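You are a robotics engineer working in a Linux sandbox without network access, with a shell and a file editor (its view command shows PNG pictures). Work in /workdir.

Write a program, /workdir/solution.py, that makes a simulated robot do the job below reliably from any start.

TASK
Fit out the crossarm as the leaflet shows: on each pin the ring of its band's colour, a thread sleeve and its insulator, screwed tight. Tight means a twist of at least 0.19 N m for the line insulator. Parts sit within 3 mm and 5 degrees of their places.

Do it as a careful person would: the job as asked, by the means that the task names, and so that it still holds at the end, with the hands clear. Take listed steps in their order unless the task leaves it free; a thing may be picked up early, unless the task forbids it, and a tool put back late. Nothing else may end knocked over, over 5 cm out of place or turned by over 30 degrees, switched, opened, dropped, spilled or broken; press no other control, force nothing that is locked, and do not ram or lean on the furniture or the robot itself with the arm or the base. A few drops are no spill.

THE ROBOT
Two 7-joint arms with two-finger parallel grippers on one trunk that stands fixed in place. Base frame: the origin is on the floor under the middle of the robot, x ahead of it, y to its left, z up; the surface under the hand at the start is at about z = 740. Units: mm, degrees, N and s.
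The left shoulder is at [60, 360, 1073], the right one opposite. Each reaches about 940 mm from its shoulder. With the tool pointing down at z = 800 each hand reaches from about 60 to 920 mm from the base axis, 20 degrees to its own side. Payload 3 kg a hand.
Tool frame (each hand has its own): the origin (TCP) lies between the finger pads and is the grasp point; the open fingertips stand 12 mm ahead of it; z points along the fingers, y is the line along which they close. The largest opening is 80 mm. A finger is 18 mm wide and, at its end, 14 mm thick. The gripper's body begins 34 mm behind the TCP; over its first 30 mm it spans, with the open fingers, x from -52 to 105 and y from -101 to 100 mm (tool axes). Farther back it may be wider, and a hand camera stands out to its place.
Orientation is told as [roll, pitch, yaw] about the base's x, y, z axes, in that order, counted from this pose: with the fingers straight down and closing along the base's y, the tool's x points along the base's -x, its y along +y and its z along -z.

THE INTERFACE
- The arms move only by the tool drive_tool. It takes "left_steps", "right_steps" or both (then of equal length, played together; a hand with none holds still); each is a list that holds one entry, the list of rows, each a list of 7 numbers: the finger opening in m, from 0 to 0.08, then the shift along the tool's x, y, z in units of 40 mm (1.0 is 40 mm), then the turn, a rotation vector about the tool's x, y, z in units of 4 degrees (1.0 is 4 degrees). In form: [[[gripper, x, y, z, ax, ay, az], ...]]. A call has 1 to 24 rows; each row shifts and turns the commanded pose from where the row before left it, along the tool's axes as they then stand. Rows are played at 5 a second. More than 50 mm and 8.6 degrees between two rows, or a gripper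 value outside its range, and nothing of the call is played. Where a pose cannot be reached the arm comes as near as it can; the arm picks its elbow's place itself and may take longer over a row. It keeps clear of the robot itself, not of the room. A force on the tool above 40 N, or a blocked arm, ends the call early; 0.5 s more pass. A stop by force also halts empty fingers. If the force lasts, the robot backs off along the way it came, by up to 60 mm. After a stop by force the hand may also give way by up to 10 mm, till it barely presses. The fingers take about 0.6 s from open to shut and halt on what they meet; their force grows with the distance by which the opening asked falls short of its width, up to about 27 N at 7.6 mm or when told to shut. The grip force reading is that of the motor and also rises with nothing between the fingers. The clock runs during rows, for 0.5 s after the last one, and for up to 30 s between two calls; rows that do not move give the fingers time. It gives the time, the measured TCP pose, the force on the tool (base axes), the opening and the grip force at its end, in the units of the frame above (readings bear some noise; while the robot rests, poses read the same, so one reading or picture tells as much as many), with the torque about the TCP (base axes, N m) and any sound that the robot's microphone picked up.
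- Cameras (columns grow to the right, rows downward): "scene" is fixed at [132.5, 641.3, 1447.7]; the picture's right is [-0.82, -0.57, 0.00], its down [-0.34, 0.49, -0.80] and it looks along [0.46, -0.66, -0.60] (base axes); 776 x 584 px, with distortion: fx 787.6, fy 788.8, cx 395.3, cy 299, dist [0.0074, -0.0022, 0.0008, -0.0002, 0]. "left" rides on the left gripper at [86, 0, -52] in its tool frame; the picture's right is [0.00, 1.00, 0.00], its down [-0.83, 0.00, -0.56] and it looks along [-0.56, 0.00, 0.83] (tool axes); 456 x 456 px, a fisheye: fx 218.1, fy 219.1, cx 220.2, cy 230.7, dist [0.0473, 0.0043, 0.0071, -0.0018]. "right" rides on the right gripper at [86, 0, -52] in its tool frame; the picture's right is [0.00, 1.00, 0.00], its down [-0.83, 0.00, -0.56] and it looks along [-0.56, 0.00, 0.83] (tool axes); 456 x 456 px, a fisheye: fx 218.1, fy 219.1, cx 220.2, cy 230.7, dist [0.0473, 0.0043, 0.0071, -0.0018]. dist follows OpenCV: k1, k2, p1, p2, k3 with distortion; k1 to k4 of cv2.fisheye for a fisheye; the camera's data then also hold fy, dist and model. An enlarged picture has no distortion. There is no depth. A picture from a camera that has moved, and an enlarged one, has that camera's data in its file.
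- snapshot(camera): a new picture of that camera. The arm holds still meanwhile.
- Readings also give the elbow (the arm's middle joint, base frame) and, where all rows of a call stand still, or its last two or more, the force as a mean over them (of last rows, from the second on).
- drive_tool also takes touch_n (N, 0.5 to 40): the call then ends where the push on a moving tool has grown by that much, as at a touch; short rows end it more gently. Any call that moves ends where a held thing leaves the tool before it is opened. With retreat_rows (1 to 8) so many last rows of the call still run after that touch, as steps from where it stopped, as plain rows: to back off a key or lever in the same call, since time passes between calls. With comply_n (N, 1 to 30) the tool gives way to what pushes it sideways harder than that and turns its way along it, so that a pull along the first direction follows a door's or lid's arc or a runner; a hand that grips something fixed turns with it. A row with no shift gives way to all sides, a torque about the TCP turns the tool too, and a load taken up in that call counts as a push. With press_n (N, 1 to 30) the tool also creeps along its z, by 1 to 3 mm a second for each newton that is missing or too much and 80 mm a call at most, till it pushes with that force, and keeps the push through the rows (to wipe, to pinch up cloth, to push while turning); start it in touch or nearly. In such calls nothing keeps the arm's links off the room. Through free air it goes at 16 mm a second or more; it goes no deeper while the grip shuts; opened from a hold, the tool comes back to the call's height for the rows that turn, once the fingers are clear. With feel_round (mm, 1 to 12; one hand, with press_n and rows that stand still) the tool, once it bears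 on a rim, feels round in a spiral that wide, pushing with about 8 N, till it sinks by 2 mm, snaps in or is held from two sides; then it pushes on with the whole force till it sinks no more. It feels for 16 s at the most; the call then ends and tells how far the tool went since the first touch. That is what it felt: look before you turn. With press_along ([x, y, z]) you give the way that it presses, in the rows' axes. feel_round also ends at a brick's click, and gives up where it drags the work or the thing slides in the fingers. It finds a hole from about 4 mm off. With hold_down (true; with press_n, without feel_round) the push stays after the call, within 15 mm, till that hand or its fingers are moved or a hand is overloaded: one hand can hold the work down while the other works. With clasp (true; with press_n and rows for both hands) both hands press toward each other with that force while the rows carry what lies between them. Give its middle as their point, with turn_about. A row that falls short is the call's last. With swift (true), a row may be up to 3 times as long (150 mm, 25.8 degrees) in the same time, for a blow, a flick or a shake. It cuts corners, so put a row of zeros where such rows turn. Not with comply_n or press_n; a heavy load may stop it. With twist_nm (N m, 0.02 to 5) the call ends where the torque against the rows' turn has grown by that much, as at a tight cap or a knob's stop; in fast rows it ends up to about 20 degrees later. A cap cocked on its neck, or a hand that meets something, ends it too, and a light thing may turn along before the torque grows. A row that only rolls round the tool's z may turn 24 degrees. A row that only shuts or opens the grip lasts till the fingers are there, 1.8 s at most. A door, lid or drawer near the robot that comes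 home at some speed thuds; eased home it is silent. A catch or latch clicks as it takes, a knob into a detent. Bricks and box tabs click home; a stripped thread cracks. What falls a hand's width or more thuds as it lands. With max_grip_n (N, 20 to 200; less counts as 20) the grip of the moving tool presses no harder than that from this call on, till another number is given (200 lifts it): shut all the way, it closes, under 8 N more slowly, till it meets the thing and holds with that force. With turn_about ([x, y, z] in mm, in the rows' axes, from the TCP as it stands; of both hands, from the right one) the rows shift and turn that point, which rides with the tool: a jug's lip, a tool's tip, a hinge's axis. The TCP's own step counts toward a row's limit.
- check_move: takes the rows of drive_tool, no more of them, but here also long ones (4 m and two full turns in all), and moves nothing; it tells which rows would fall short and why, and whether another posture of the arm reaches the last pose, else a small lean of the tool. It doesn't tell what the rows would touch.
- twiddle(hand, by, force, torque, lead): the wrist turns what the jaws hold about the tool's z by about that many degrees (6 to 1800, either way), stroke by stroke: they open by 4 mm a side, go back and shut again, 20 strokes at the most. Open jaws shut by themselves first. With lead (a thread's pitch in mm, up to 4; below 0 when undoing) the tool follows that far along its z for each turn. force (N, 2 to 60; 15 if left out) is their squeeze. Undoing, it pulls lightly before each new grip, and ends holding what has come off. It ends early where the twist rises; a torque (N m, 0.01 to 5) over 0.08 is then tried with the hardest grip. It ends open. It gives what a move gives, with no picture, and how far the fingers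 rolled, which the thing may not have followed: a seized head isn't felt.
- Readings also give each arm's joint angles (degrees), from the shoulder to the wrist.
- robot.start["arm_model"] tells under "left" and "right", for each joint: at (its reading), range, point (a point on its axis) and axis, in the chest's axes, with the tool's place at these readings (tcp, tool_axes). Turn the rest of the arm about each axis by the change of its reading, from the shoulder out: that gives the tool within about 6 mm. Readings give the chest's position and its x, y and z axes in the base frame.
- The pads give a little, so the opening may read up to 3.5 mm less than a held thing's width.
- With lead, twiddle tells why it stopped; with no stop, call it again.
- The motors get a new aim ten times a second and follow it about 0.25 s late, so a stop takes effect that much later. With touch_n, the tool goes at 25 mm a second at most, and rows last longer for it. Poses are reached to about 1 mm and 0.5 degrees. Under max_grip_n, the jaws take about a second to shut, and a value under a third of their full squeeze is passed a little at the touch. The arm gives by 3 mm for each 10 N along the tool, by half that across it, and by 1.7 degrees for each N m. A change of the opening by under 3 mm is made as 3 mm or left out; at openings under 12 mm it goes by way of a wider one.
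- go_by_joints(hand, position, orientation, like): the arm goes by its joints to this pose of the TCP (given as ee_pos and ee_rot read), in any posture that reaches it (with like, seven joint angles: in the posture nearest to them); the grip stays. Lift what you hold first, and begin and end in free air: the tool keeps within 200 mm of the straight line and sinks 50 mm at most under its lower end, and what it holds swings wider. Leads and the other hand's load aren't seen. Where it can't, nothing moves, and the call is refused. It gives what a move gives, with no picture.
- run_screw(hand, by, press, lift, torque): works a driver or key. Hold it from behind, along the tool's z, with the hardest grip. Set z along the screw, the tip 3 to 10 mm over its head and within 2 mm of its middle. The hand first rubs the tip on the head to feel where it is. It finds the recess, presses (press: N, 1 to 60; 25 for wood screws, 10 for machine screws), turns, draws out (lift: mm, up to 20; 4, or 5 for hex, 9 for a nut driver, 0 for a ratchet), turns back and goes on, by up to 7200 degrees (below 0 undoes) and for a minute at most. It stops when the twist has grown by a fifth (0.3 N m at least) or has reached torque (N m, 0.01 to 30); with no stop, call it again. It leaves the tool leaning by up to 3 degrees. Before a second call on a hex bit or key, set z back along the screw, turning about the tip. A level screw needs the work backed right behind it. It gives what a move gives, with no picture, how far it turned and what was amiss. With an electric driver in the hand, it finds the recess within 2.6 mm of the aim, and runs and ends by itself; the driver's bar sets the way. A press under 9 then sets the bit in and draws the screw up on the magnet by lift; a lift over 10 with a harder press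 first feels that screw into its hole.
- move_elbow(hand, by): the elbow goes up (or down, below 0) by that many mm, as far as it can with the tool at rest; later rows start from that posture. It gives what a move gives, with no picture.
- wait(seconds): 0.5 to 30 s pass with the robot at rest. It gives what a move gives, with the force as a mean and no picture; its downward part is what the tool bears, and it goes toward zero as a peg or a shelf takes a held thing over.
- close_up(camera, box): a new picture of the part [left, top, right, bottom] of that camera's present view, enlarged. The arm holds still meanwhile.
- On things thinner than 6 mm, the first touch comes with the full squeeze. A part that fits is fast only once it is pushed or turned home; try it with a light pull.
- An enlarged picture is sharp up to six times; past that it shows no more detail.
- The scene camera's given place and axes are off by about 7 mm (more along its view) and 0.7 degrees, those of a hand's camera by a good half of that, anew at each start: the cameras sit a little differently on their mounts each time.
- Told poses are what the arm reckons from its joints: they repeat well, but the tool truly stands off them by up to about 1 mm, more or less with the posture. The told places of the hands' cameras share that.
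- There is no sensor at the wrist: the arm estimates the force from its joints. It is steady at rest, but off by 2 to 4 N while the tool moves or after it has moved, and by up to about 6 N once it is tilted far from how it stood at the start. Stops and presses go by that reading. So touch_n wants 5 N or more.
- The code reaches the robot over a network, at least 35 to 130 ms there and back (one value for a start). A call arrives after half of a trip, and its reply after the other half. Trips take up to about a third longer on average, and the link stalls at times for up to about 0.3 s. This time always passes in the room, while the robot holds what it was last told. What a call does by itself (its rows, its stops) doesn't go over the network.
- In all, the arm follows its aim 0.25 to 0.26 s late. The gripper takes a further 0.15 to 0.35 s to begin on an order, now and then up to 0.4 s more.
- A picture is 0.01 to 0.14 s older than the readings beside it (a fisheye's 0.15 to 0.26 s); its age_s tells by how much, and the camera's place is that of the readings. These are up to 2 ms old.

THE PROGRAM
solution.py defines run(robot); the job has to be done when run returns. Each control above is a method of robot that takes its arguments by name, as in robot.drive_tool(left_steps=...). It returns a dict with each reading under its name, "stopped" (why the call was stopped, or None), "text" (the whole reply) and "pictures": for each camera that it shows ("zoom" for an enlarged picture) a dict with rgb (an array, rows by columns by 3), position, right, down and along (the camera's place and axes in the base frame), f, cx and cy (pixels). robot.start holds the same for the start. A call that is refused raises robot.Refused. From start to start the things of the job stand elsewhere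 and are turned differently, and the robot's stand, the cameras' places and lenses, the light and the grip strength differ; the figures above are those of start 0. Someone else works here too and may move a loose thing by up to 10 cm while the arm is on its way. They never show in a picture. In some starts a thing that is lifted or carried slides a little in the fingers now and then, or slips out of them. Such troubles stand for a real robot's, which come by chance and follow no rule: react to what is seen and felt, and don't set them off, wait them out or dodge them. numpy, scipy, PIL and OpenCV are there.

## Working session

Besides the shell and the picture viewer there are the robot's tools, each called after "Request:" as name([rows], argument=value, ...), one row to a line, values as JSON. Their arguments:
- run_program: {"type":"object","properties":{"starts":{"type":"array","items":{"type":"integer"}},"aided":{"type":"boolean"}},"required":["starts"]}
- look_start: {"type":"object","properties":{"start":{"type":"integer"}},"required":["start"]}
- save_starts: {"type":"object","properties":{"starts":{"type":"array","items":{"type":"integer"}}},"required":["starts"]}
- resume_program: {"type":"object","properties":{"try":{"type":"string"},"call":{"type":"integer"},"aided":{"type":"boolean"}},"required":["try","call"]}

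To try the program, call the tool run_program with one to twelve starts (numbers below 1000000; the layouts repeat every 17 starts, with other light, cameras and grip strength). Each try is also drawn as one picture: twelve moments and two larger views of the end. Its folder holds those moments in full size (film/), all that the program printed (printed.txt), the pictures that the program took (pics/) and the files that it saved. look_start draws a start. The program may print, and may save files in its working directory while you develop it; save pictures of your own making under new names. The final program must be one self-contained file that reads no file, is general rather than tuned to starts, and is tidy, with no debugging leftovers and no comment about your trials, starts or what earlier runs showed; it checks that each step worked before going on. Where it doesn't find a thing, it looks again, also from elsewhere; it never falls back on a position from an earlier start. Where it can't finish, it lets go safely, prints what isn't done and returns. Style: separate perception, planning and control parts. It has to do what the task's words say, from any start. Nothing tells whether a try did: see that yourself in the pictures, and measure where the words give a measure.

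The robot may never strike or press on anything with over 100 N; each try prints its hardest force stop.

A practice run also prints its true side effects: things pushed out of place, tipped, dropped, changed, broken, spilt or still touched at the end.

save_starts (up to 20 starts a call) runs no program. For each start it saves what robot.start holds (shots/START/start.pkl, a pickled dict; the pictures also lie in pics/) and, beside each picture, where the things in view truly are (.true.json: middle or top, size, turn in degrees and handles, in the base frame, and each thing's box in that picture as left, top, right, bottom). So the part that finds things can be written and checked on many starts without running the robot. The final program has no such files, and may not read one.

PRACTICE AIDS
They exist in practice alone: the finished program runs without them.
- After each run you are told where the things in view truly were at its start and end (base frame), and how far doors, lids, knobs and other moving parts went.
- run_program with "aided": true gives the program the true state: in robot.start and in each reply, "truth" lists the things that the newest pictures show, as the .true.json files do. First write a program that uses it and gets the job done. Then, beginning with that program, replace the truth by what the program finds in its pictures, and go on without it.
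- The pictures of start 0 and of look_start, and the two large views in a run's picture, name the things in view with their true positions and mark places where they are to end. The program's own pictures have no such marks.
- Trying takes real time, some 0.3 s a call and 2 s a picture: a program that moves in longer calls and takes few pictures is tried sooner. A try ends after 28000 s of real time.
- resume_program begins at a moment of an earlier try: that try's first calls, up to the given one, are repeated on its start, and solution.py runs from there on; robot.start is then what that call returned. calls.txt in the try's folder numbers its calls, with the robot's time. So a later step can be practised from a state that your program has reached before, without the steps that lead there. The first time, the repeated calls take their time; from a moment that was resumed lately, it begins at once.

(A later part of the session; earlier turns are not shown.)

View /tmp/m0.png

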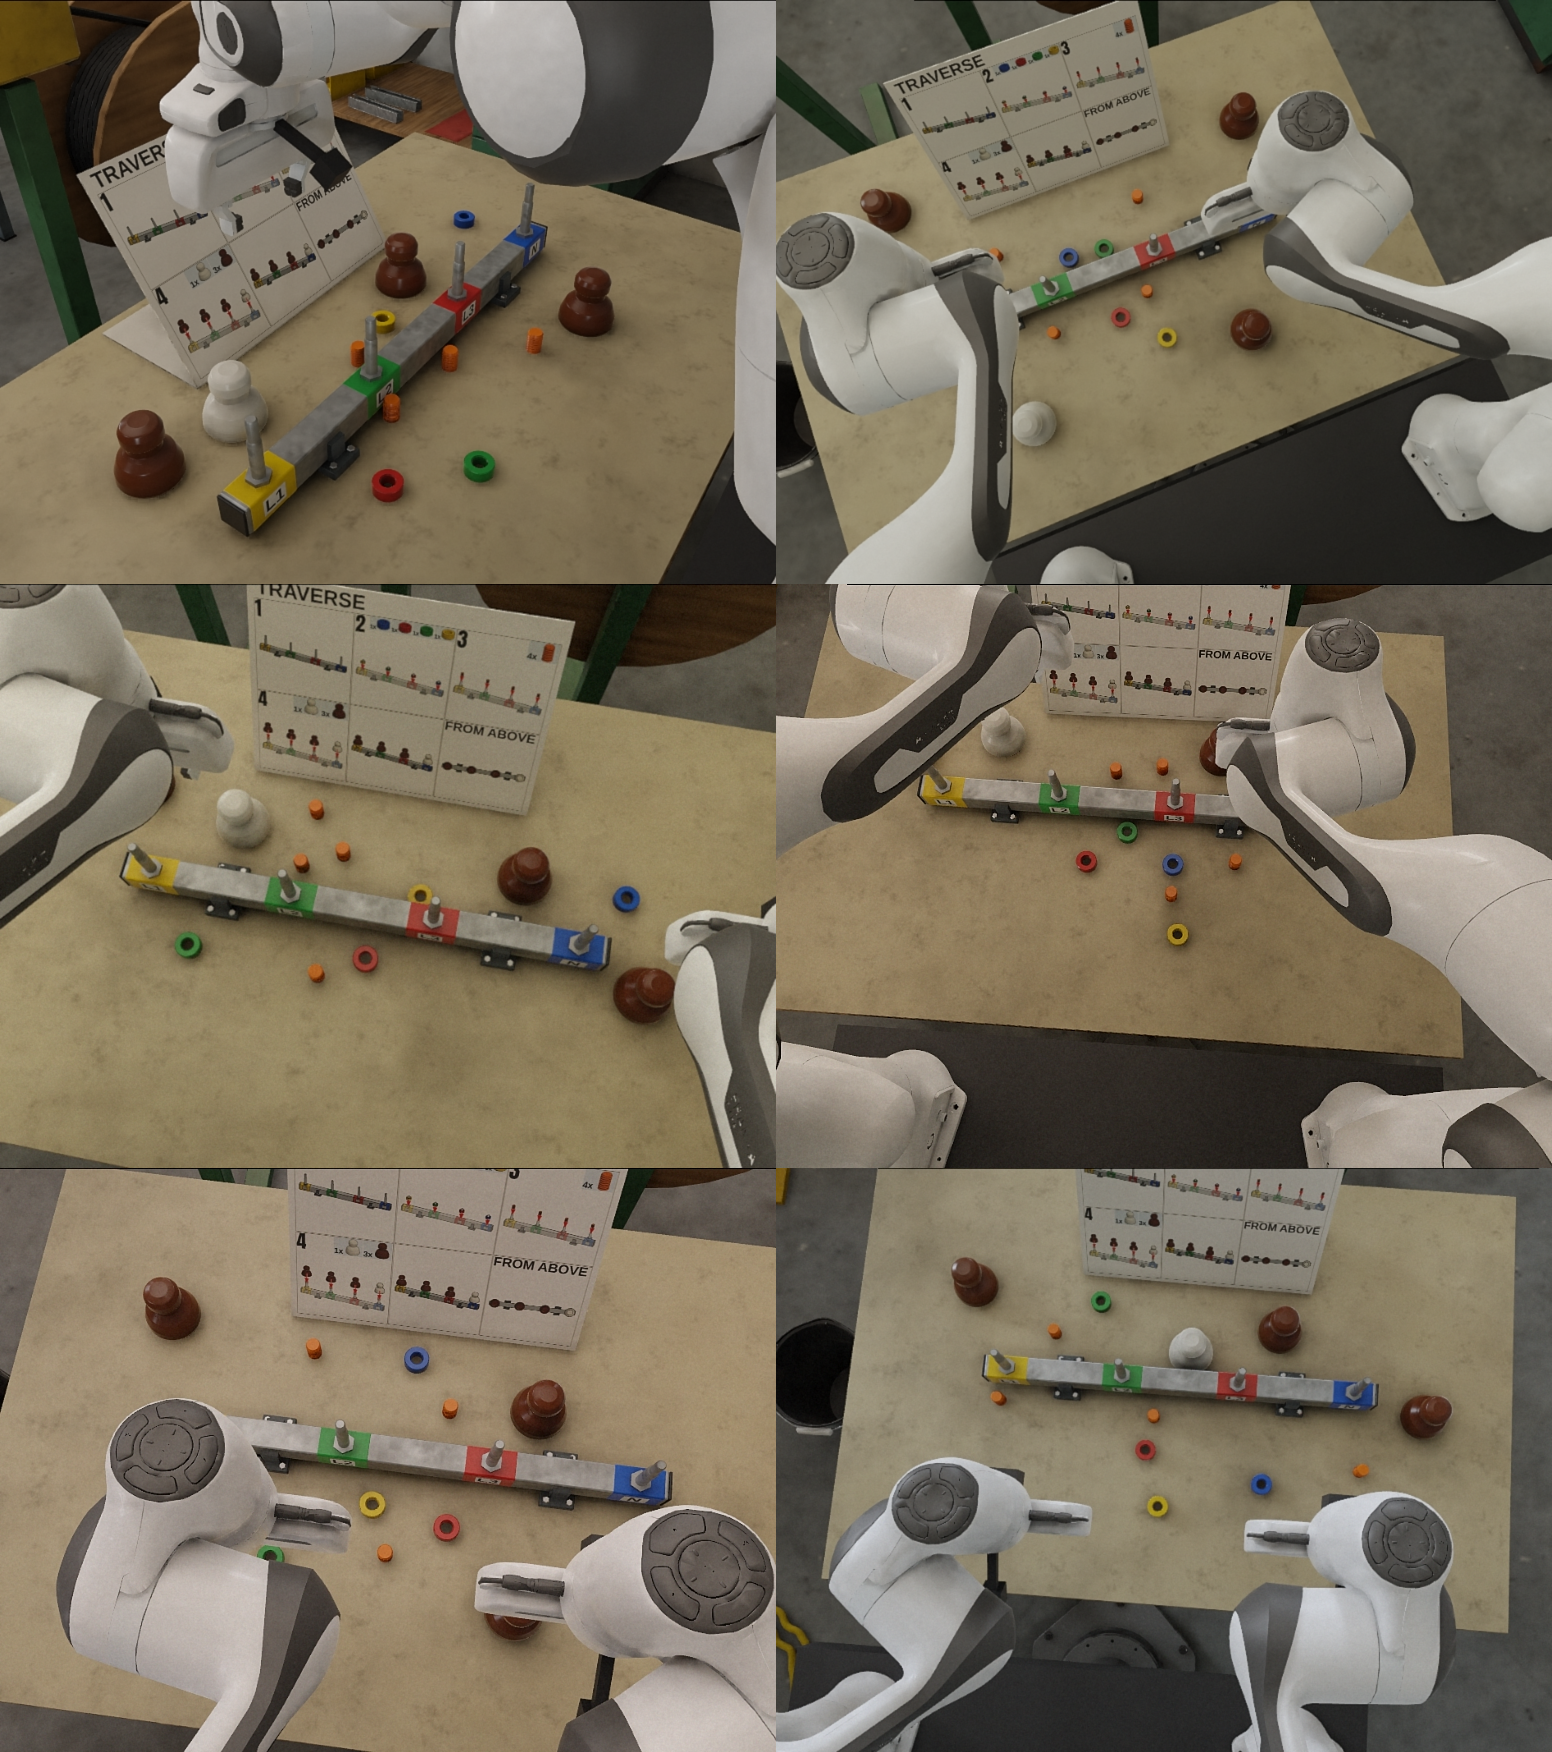

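View /tmp/m1.png

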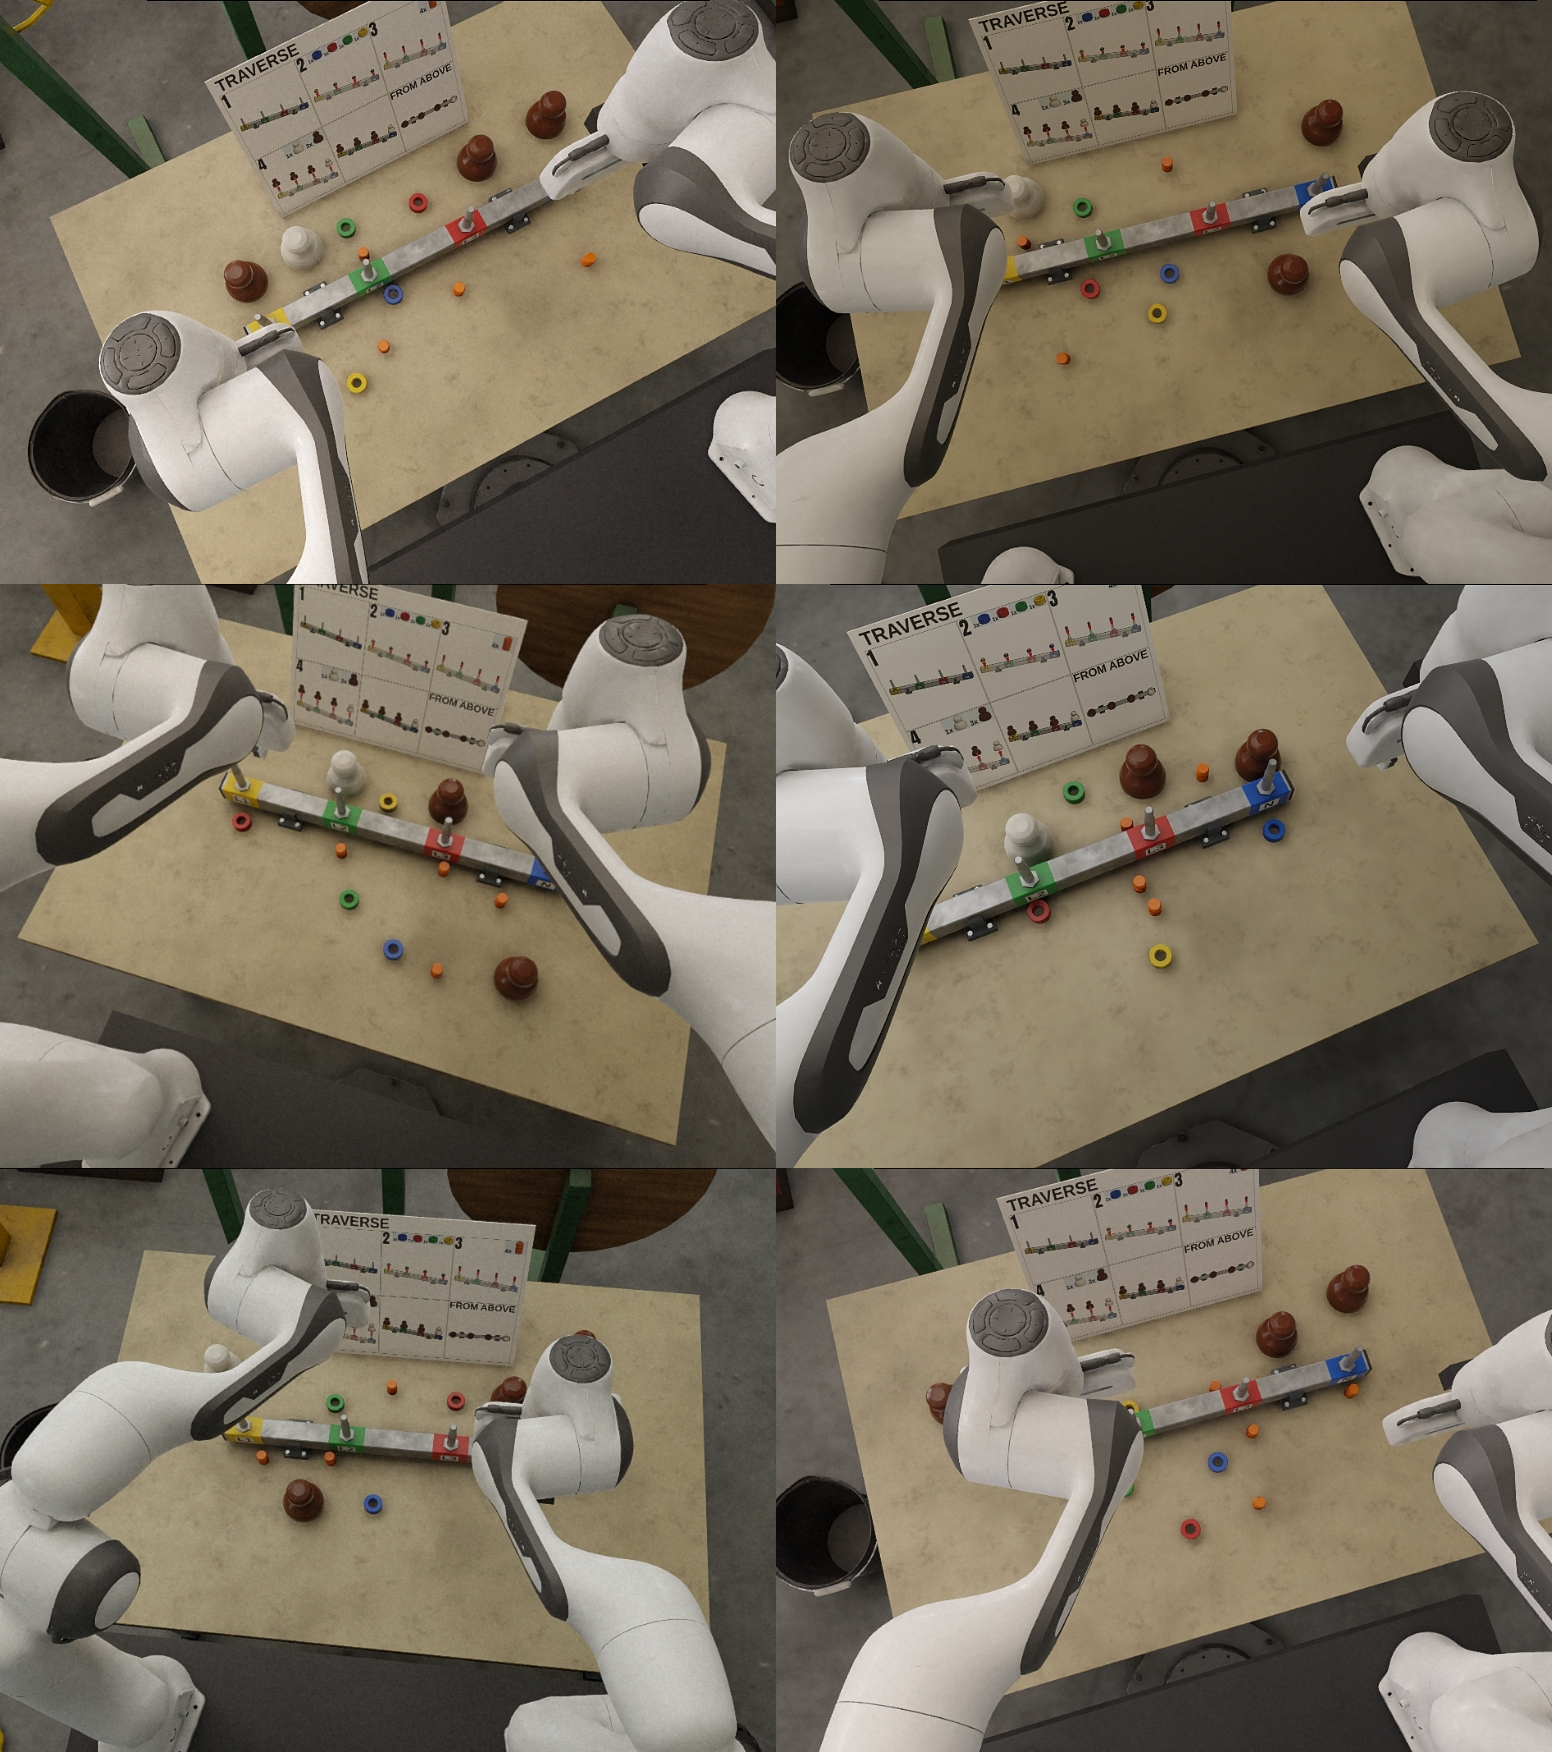

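View /tmp/m2.png

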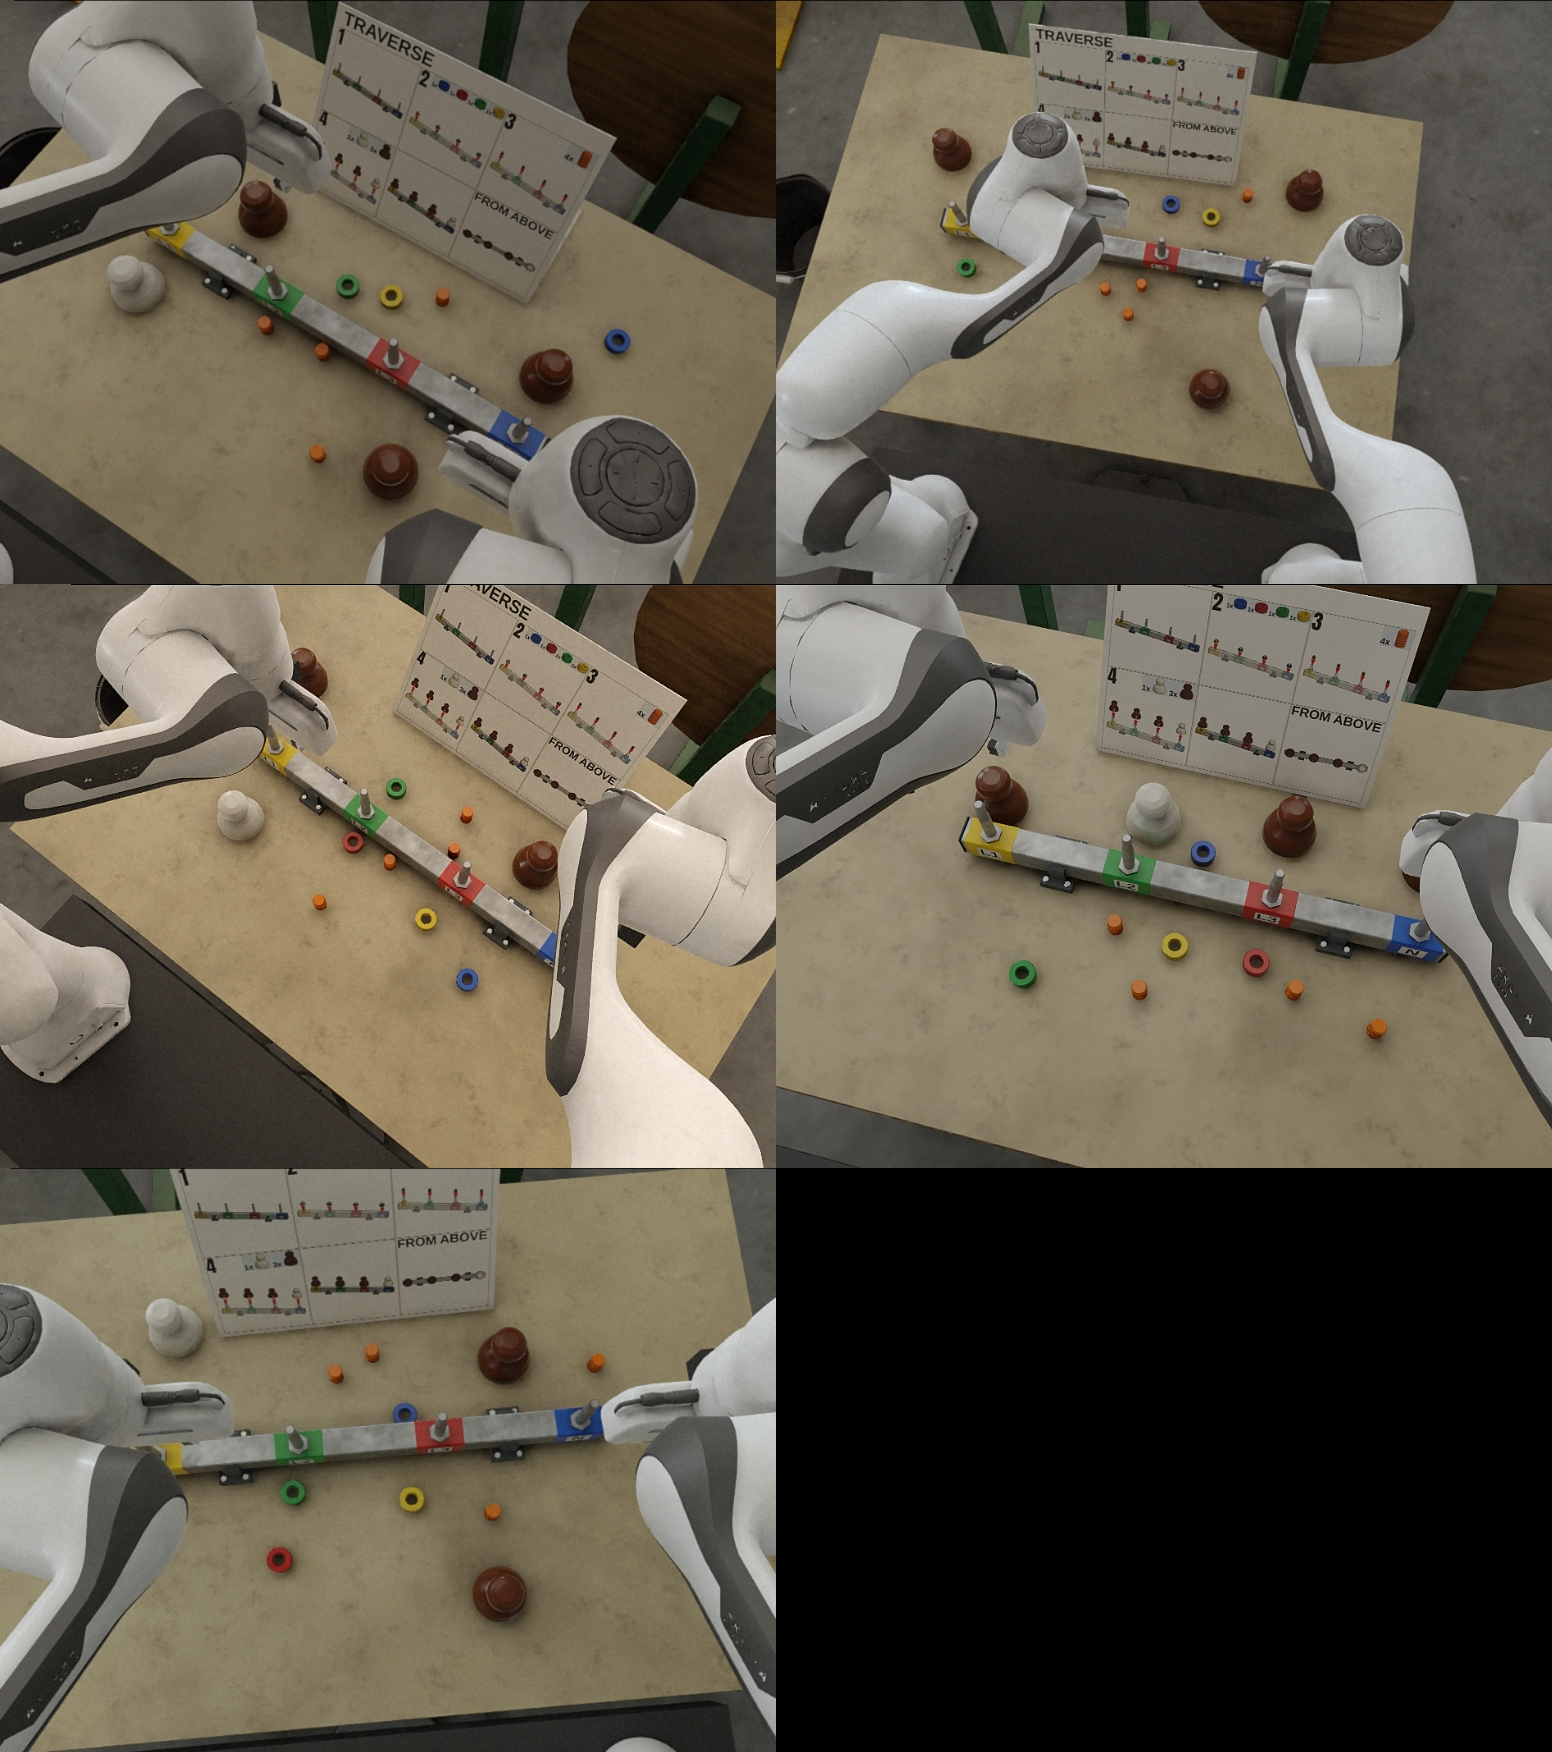

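Request:
look_start(start=2)

```text
time_s: 0.0
left_ee_pos: [648.3, 239.3, 1094.3]
left_ee_rot: [0.0, 0.0, 0.0]
left_contact_force: [0.0, 0.0, 0.0]
left_moment: [0.0, 0.0, 0.0]
left_grip_width: 80.0
left_grasp_force: 0.1
left_joint angles: [7.6, 8.2, 4.3, 104.6, -0.7, 67.2, 12.0]
left_elbow: [184.8, 336.9, 1374.1]
right_ee_pos: [544.6, -398.1, 1075.1]
right_ee_rot: [0.0, 0.0, 0.0]
right_contact_force: [0.0, 0.0, 0.0]
right_moment: [0.0, 0.0, 0.0]
right_grip_width: 80.0
right_grasp_force: 0.0
right_joint angles: [-4.7, -10.6, 0.2, 130.0, 0.1, 60.6, -4.5]
right_elbow: [82.9, -362.0, 1399.0]
chest position: [0.1, -0.0, 1072.9]
chest axes: [[1.0, 0.0, 0.0], [0.0, 1.0, 0.0], [0.0, 0.0, 1.0]]
pictures: runs/002_start2/pics/000_scene.png, runs/002_start2/pics/000_right.png, runs/002_start2/pics/000_left.png
```

View /workdir/runs/002_start2/pics/000_scene.png

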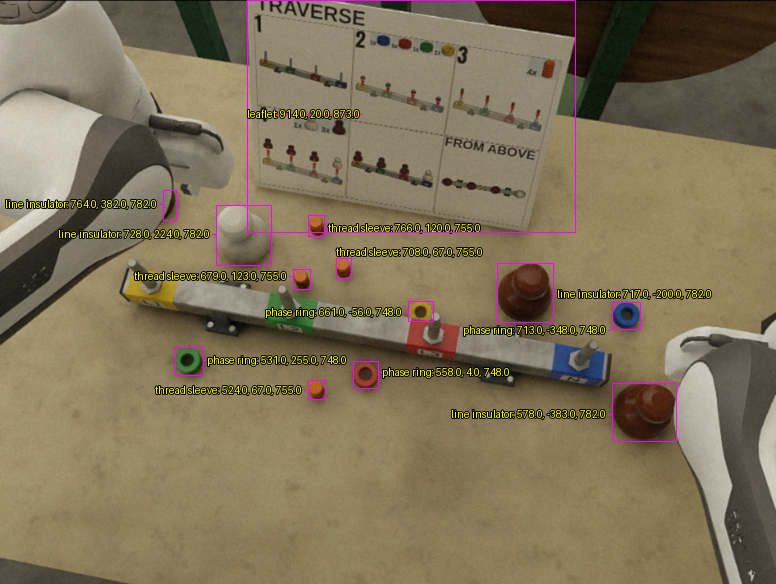

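```bash
cd /workdir; cat > solution.py <<'EOF'
import numpy as np, pickle
from scipy.spatial.transform import Rotation as Rot
R0=np.diag([-1.,1,-1])
def rot(rpy): return Rot.from_euler('xyz',rpy,degrees=True).as_matrix()@R0
def run(robot):
    s=robot.start
    print(s.get('truth'))
    print([a for a in dir(robot) if not a.startswith('_')])
    r=robot.close_up(camera='scene',box=[240,0,580,240])
    print(r['text'], {k:(v if k!='rgb' else v.shape) for k,v in r['pictures']['zoom'].items()})
    r=robot.close_up(camera='scene',box=[250,100,380,200])
    r=robot.close_up(camera='scene',box=[350,10,480,130])
    r=robot.close_up(camera='scene',box=[440,30,570,150])
    r=robot.close_up(camera='scene',box=[350,120,540,220])
    r=robot.close_up(camera='scene',box=[220,200,350,330])
    r=robot.close_up(camera='left',box=[150,50,300,200])
    print(r['text'], {k:(v if k!='rgb' else v.shape) for k,v in r['pictures']['zoom'].items()})
    r=robot.drive_tool(left_steps=[[[0.08,0,0,0.5,0,0,1]]*4])
    print(r['text'], list(r.keys()), list(r['pictures'].keys()))
    r=robot.check_move(left_steps=[[[0.08,0,-20,0.5,0,0,1]]])
    print(r)
EOF
```

```text
(no output)
```

Request:
run_program(starts=[2], aided=true)

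```text
start 2: the program ran to its end; ended at 3 s after 9 calls; force stops 0; side effects: none; picture: runs/003_start2/film.png
truly, at the start (base frame, mm): phase ring middle [661.0, -56.0, 748.0], turned 98.0 degrees; thread sleeve middle [524.0, 67.0, 755.0], turned 136.0 degrees; phase ring middle [531.0, 255.0, 748.0], turned -116.0 degrees; thread sleeve middle [766.0, 120.0, 755.0], turned -22.0 degrees; phase ring middle [558.0, 4.0, 748.0], turned 48.0 degrees; thread sleeve middle [679.0, 123.0, 755.0], turned -124.0 degrees; phase ring middle [713.0, -348.0, 748.0], turned 101.0 degrees; thread sleeve middle [708.0, 67.0, 755.0], turned 99.0 degrees; line insulator middle [764.0, 382.0, 782.0], turned 63.0 degrees; line insulator middle [717.0, -200.0, 782.0], turned 174.0 degrees; line insulator middle [578.0, -383.0, 782.0], turned 73.0 degrees; line insulator middle [728.0, 224.0, 782.0], turned -102.0 degrees; leaflet middle [914.0, 20.0, 873.0], turned -90.0 degrees
truly, at the end (base frame, mm): phase ring middle [661.0, -56.0, 748.0], turned 98.0 degrees; thread sleeve middle [524.0, 67.0, 755.0], turned 136.0 degrees; phase ring middle [531.0, 255.0, 748.0], turned -116.0 degrees; thread sleeve middle [766.0, 120.0, 755.0], turned -22.0 degrees; phase ring middle [558.0, 4.0, 748.0], turned 48.0 degrees; thread sleeve middle [679.0, 123.0, 755.0], turned -124.0 degrees; phase ring middle [713.0, -348.0, 748.0], turned 101.0 degrees; thread sleeve middle [708.0, 67.0, 755.0], turned 99.0 degrees; line insulator middle [764.0, 382.0, 782.0], turned 63.0 degrees; line insulator middle [717.0, -200.0, 782.0], turned 174.0 degrees; line insulator middle [578.0, -383.0, 782.0], turned 73.0 degrees; line insulator middle [728.0, 224.0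, 782.0], turned -102.0 degrees; leaflet middle [914.0, 20.0, 873.0], turned -90.0 degrees
', 'left_elbow', 'right_ee_pos', 'right_ee_rot', 'right_contact_force', 'right_moment', 'right_grip_width', 'right_grasp_force', 'right_joint angles', 'right_elbow', "left joints allow a turn about the tool's z of", 'chest position', 'chest axes', 'truth', 'pictures'] []
{'stopped': None, 'text': 'left hand would fall short: row 1 (row 1: the arm would meet the other arm; short by 308.0 mm and 1.0 degrees; no clear posture reaches the last pose from here)', 'left hand would fall short': 'row 1 (row 1: the arm would meet the other arm; short by 308.0 mm and 1.0 degrees; no clear posture reaches the last pose from here)', 'truth': [{'name': 'phase ring', 'centre': [661.0, -56.0, 748.0], 'size': [36.0, 36.0, 16.0], 'yaw': 98.0, 'tilt': 0, 'foot_top_z': [740.0, 756.0]}, {'name': 'thread sleeve', 'centre': [524.0, 67.0, 755.0], 'size': [21.0, 21.0, 31.0], 'yaw': 136.0, 'tilt': 0, 'foot_top_z': [740.0, 771.0]}, {'name': 'phase ring', 'centre': [531.0, 255.0, 748.0], 'size': [36.0, 36.0, 16.0], 'yaw': -116.0, 'tilt': 0, 'foot_top_z': [740.0, 756.0]}, {'name': 'thread sleeve', 'centre': [766.0, 120.0, 755.0], 'size': [21.0, 21.0, 31.0], 'yaw': -22.0, 'tilt': 0, 'foot_top_z': [740.0, 771.0]}, {'name': 'phase ring', 'centre': [558.0, 4.0, 748.0], 'size': [36.0, 36.0, 16.0], 'yaw': 48.0, 'tilt': 0, 'foot_top_z': [740.0, 756.0]}, {'name': 'thread sleeve', 'centre': [679.0, 123.0, 755.0], 'size': [21.0, 21.0, 31.0], 'yaw': -124.0, 'tilt': 0, 'foot_top_z': [740.0, 771.0]}, {'name': 'phase ring', 'centre': [713.0, -348.0, 748.0], 'size': [36.0, 36.0, 16.0], 'yaw': 101.0, 'tilt': 0, 'foot_top_z': [740.0, 756.0]}, {'name': 'thread sleeve', 'centre': [708.0, 67.0, 755.0], 'size': [21.0, 21.0, 31.0],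 'yaw': 99.0, 'tilt': 0, 'foot_top_z': [740.0, 771.0]}, {'name': 'line insulator', 'centre': [764.0, 382.0, 782.0], 'size': [80.0, 80.0, 85.0], 'yaw': 63.0, 'tilt': 0, 'foot_top_z': [740.0, 825.0]}, {'name': 'line insulator', 'centre': [717.0, -200.0, 782.0], 'size': [80.0, 80.0, 85.0], 'yaw': 174.0, 'tilt': 0, 'foot_top_z': [740.0, 825.0]}, {'name': 'line insulator', 'centre': [578.0, -383.0, 782.0], 'size': [80.0, 80.0, 85.0], 'yaw': 73.0, 'tilt': 0, 'foot_top_z': [740.0, 825.0]}, {'name': 'line insulator', 'centre': [728.0, 224.0, 782.0], 'size': [80.0, 80.0, 85.0], 'yaw': -102.0, 'tilt': 0, 'foot_top_z': [740.0, 825.0]}, {'name': 'leaflet', 'centre': [914.0, 20.0, 873.0], 'size': [420.0, 193.0, 265.0], 'yaw': -90.0, 'tilt': 0, 'foot_top_z': [740.0, 1005.0]}], 'pictures': {}}
```

```bash
cd /workdir; ls -R runs/003_start2; cat runs/003_start2/calls.txt; cut -c1-900 runs/003_start2/printed.txt | tail -n +2 | head -80;  python3 -c "
import cv2,numpy as np,glob
fs=sorted(glob.glob('runs/003_start2/pics/*zoom.png'))
ims=[cv2.imread(f) for f in fs]
print([i.shape for i in ims])
ims=[cv2.resize(i,(640,int(640*i.shape[0]/i.shape[1]))) for i in ims]
ims=[np.pad(i,((0,640-i.shape[0]),(0,0),(0,0))) for i in ims]
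cv2.imwrite('/tmp/m.png',np.vstack([np.hstack(ims[1:4]),np.hstack(ims[4:7])]))
"
```

```text
runs/003_start2:
calls.txt
film
film.png
pics
printed.txt
solution.py

runs/003_start2/film:
00_0s.png
01_0s.png
02_0s.png
03_0s.png
04_0s.png
05_0s.png
06_3s.png
07_3s.png
08_3s.png
09_3s.png
10_3s.png
11_3s.png

runs/003_start2/pics:
000_left.json
000_left.png
000_right.json
000_right.png
000_scene.json
000_scene.png
001_zoom.json
001_zoom.png
002_zoom.json
002_zoom.png
003_zoom.json
003_zoom.png
004_zoom.json
004_zoom.png
005_zoom.json
005_zoom.png
006_zoom.json
006_zoom.png
007_zoom.json
007_zoom.png
1 0.1 s close_up
2 0.2 s close_up
3 0.4 s close_up
4 0.5 s close_up
5 0.6 s close_up
6 0.7 s close_up
7 1.1 s close_up
8 2.5 s drive_tool
9 2.6 s check_move
['Refused', 'start']
2.28 times; it has an f, cx and cy of its own {'position': array([ 329.8,  -85.1, 1820.4]), 'right': array([ 0.1826, -0.9832,  0.    ]), 'down': array([-0.9338, -0.1734, -0.3131]), 'along': array([ 0.3078,  0.0572, -0.9497]), 'f': 1765.0, 'cx': 354.3, 'cy': 680.3, 'age_s': 0.081, 'rgb': (584, 776, 3)}
2.23 times; it has an f, cx and cy of its own {'position': array([ 562. ,  240. , 1145.9]), 'right': array([ 7.e-04,  1.e+00, -1.e-04]), 'down': array([ 8.268e-01, -5.000e-04,  5.625e-01]), 'along': array([ 5.625e-01, -5.000e-04, -8.268e-01]), 'f': 487.1, 'cx': 212.7, 'cy': 524.5, 'age_s': 0.191, 'rgb': (456, 456, 3)}
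time_s: 2.5
left_ee_pos: [648.0, 239.0, 1013.9]
left_ee_rot: [0.2, 0.1, -16.2]
left_contact_force: [-1.3, 0.7, 0.0]
left_moment: [-0.04, -0.13, 0.15]
left_grip_width: 80.0
left_grasp_force: 0.1
left_joint angles: [6.6, 12.2, 5.3, 111.5, -1.5, 56.5, -3.6]
left_elbow: [205.1, 335.1, 1365.2]
right_ee_pos: [544.6, -398.2, 1075.2]
right_ee_rot: [0.0, 0.0, 0.0]
right_contact_force: [0.0, -0.3, -0.3]
right_moment: [0.02, 0.03, -0.02]
right_grip_width: 80.0
right_grasp_force: 0.1
right_joint angles: [-4.7, -10.6, 0.2, 130.0, 0.1, 60.6, -4.5]
right_elbow: [82.9, -362.0, 1399.0]
left joints allow a turn about the tool's z of: [210.0, -120.0]
chest position: [-0.0, -0.1, 1072.9]
chest axes: [[1.0, 0.0, 0.0001], [0.0, 1.0, 0.0001], [-0.0001, -0.0001, 1.0]] ['stopped', 'text', 'time_s', 'left_ee_pos', 'left_ee_rot', 'left_contact_force', 'left_moment', 'left_grip_width', 'left_grasp_force', 'left_joint angles', 'left_elbow', 'right_ee_pos', 'right_ee_rot', 'right_contact_force', 'right_moment', 'right_grip_width', 'right_grasp_force', 'right_joint angles', 'right_elbow', "left joints allow a turn about the tool's z of", 'chest position', 'chest axes', 'truth', 'pictures'] []
{'stopped': None, 'text': 'left hand would fall short: row 1 (row 1: the arm would meet the other arm; short by 308.0 mm and 1.0 degrees; no clear posture reaches the last pose from here)', 'left hand would fall short': 'row 1 (row 1: the arm would meet the other arm; short by 308.0 mm and 1.0 degrees; no clear posture reaches the last pose from here)', 'truth': [{'name': 'phase ring', 'centre': [661.0, -56.0, 748.0], 'size': [36.0, 36.0, 16.0], 'yaw': 98.0, 'tilt': 0, 'foot_top_z': [740.0, 756.0]}, {'name': 'thread sleeve', 'centre': [524.0, 67.0, 755.0], 'size': [21.0, 21.0, 31.0], 'yaw': 136.0, 'tilt': 0, 'foot_top_z':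 [740.0, 771.0]}, {'name': 'phase ring', 'centre': [531.0, 255.0, 748.0], 'size': [36.0, 36.0, 16.0], 'yaw': -116.0, 'tilt': 0, 'foot_top_z': [740.0, 756.0]}, {'name': 'thread sleeve', 'centre': [766.0, 120.0, 755.0], 'size': [21.0, 21.0, 31.0], 'yaw': -22.0, 'tilt': 0, 
[(584, 776, 3), (584, 776, 3), (584, 776, 3), (584, 776, 3), (584, 776, 3), (584, 776, 3), (456, 456, 3)]
```

View /tmp/m.png

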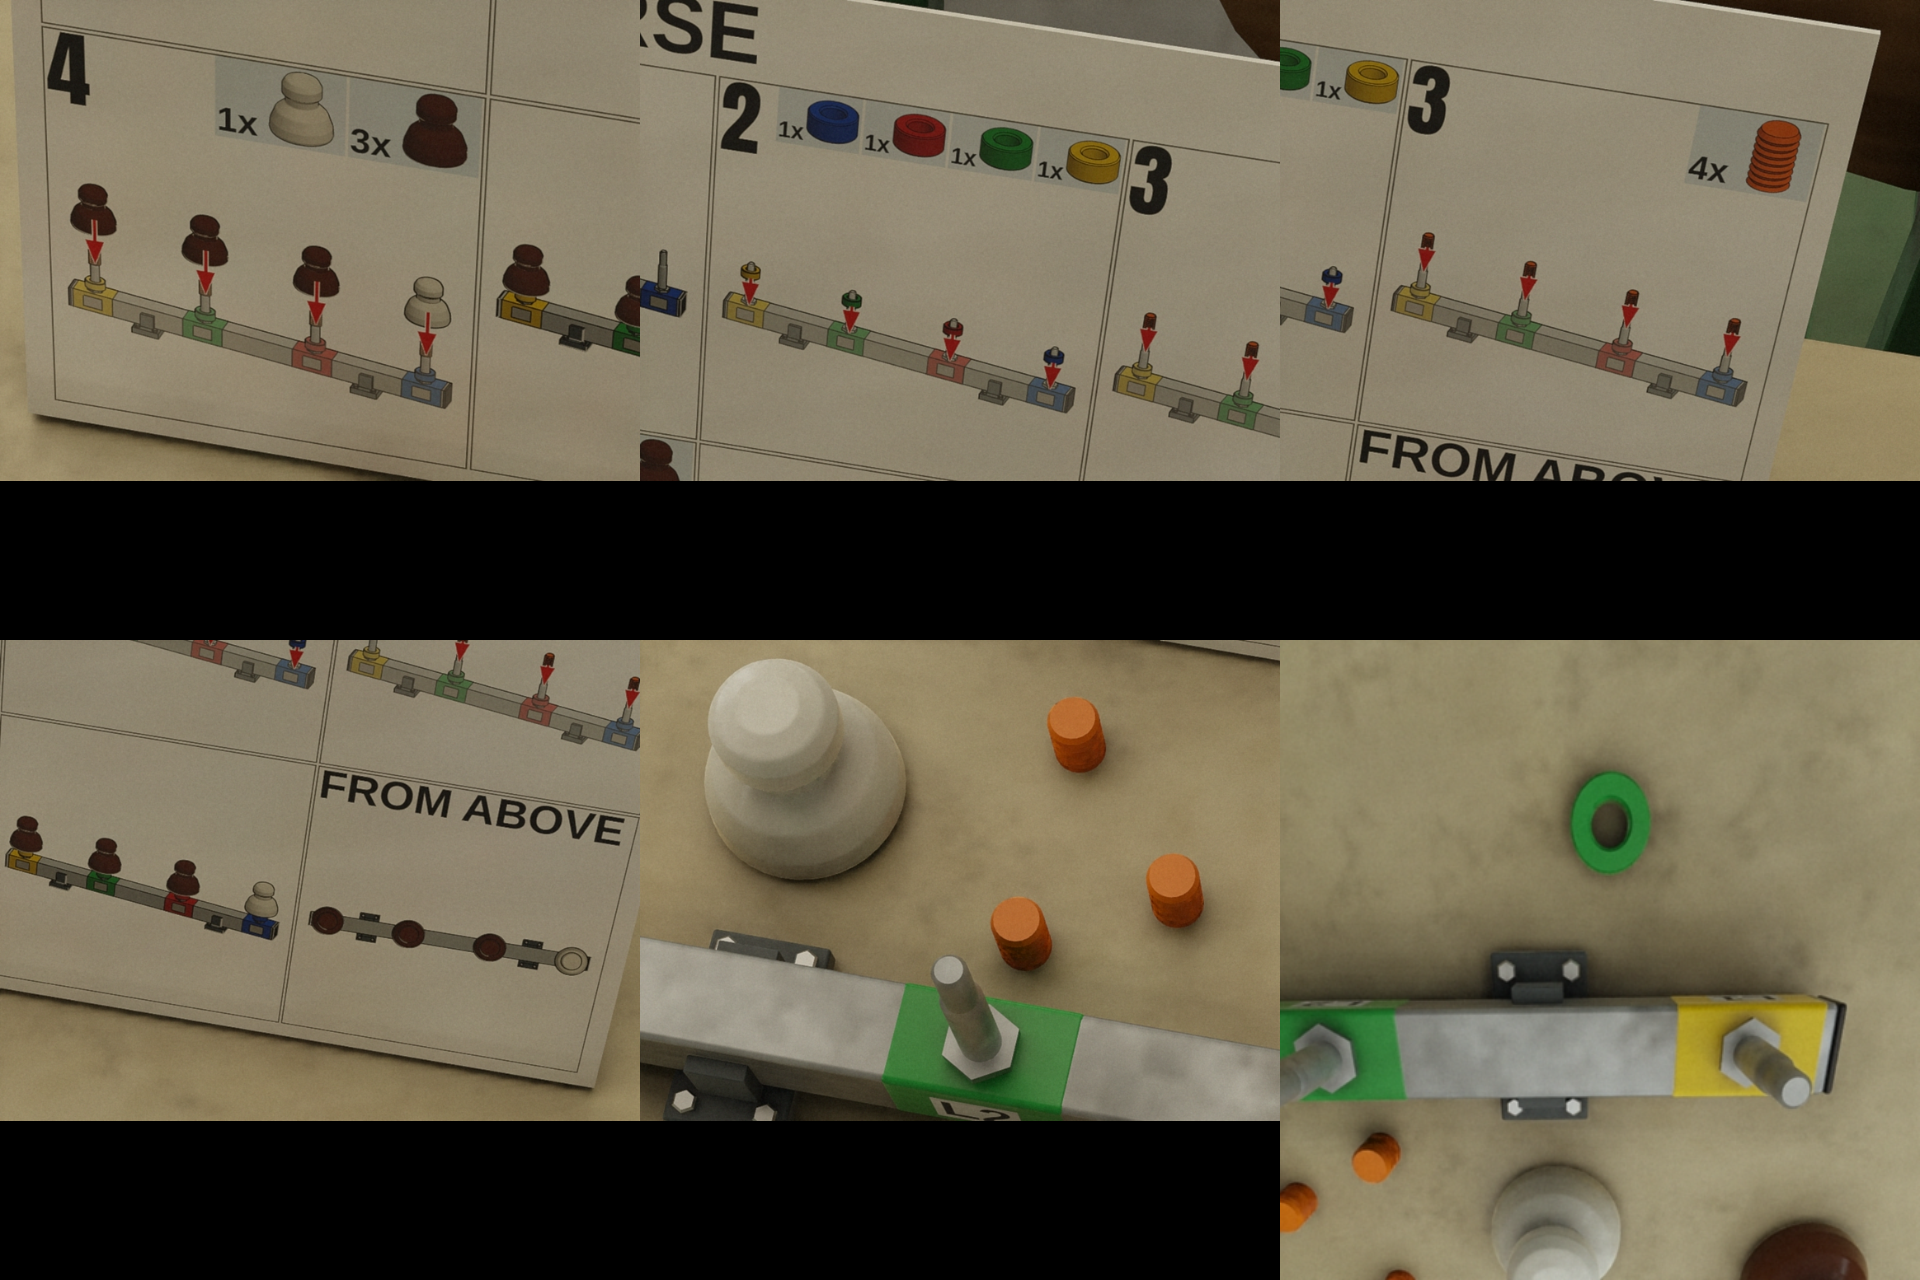

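```bash
mkdir -p /workdir/dev; cd /workdir; cat > dev/lib0.py <<'EOF'
import numpy as np, pickle
from scipy.spatial.transform import Rotation as Rot
R0=np.diag([-1.,1,-1])
def rot(rpy): return Rot.from_euler('xyz',rpy,degrees=True).as_matrix()@R0
class Bot:
    def __init__(s,robot):
        s.r=robot; s.last=robot.start; s.grip={h:robot.start[h+'_grip_width'] for h in('left','right')}; s.log=[]
    def pose(s,h): return np.array(s.last[h+'_ee_pos']),rot(s.last[h+'_ee_rot'])
    def upd(s,r):
        if 'left_ee_pos' in r: s.last=r
        return r
    def rows(s,h,p,R,step=40,ang=7,n=None):
        p0,Ra=s.pose(h); rv=Rot.from_matrix(Ra.T@R).as_rotvec(degrees=True)
        n=n or max(1,int(np.ceil(max(np.linalg.norm(p-p0)/step,np.linalg.norm(rv)/ang))))
        out=[]
        for i in range(n):
            Ri=Ra@Rot.from_rotvec(rv*i/n,degrees=True).as_matrix()
            out.append([s.grip[h]/1000,*(Ri.T@(p-p0)/n/40),*(rv/n/4)])
        return [[float(x) for x in r] for r in out]
    def drive(s,h,rows,**k):
        for i in range(0,len(rows),24):
            r=s.upd(s.r.drive_tool(**{h+'_steps':[rows[i:i+24]]},**k))
            if r['stopped']: break
        return r
    def go(s,h,p,rpy,step=40,**k):
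        p=np.array(p,float);R=rot(rpy)
        r=s.drive(h,s.rows(h,p,R,step),**k)
        s.show(h,'go %s %s'%(p,rpy));return r
    def show(s,h,tag=''):
        r=s.last
        print(tag,'t',r['time_s'],r[h+'_ee_pos'],r[h+'_ee_rot'],'F',r[h+'_contact_force'],'M',r[h+'_moment'],'w',r[h+'_grip_width'],r[h+'_grasp_force'],r['stopped'] or '',extra(r))
    def setgrip(s,h,w,**k):
        s.grip[h]=w; r=s.drive(h,[[w/1000,0,0,0,0,0,0]],**k); s.show(h,'grip'); return r
    def snap(s,c):
        r=s.r.snapshot(camera=c); p=r['pictures'][c]; s.log.append((c,p,{k:v for k,v in s.last.items() if k!='pictures'})); return p
    def zoom(s,c,box):
        r=s.r.close_up(camera=c,box=[int(b) for b in box]); p=r['pictures']['zoom']; s.log.append((c,p,{k:v for k,v in s.last.items() if k!='pictures'})); return p
    def save(s): pickle.dump(s.log,open('log.pkl','wb'))
    def pix(s,h,X):
        p,R=s.pose(h); q=R.T@(np.array(X)-p)-[86,0,-52]
        c=np.array([q[1],q@[-.827,0,-.562],q@[-.562,0,.827]]); th=np.arctan2(np.hypot(*c[:2]),c[2])
        d=th*(1+.047*th**2+.004*th**4)/np.hypot(*c[:2])
        return np.array([220+218*d*c[0],231+218*d*c[1]])
    def zat(s,h,X,half):
        u=s.pix(h,X); u=np.clip(u,half,456-half); return s.zoom(h,[u[0]-half,u[1]-half,u[0]+half,u[1]+half])
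def extra(r):
    return [l for l in r['text'].split('\n') if not l.startswith(('time_s','left_','right_','chest','left joints','right joints'))]
EOF
cat > dev/e1.py <<'EOF'
def run(robot):
    b=Bot(robot)
    b.go('left',[500,450,1100],[0,0,0])
    for i in range(3):
        b.drive('left',[[.08,0,0,0,0,0,0]]); b.show('left')
    b.go('right',[450,-420,1100],[0,0,0])
    b.snap('scene')
    P=np.array([600,-280,850.])
    # views round the blue pin
    for yaw in (0,-45,-90,45,90):
        b.go('right',[600,-280,960],[0,0,yaw]); b.snap('right'); b.zat('right',P,45)
    b.go('right',[600,-280,960],[0,0,0])
    b.go('right',[430,-280,960],[0,0,0]); b.snap('right'); b.zat('right',P,45)
    b.go('right',[430,-280,900],[0,-35,0]); b.snap('right'); b.zat('right',[600,-280,810],70); b.zat('right',[578,-383,782],60)
    b.go('right',[430,-380,830],[0,-20,0]); b.snap('right'); b.zat('right',[600,-280,810],70); b.zat('right',[578,-383,782],70)
    b.go('right',[430,-380,1000],[0,0,0])
    # left camera looks at the right hand
    b.go('right',[430,-120,1000],[0,0,0])
    b.go('left',[430,200,1000],[0,0,-90]);b.go('left',[430,200,1020],[-50,0,-90]if 0 else [0,-50,-90])
    b.snap('left'); b.zat('left',[430,-120,1060],80)
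    b.go('right',[430,-120,1000],[0,0,90]); b.zat('left',[430,-120,1060],90)
    b.go('right',[430,-120,1000],[0,0,-90]); b.zat('left',[430,-120,1060],90)
    b.save()
EOF
cat dev/lib0.py dev/e1.py > solution.py
```

```text
(no output)
```

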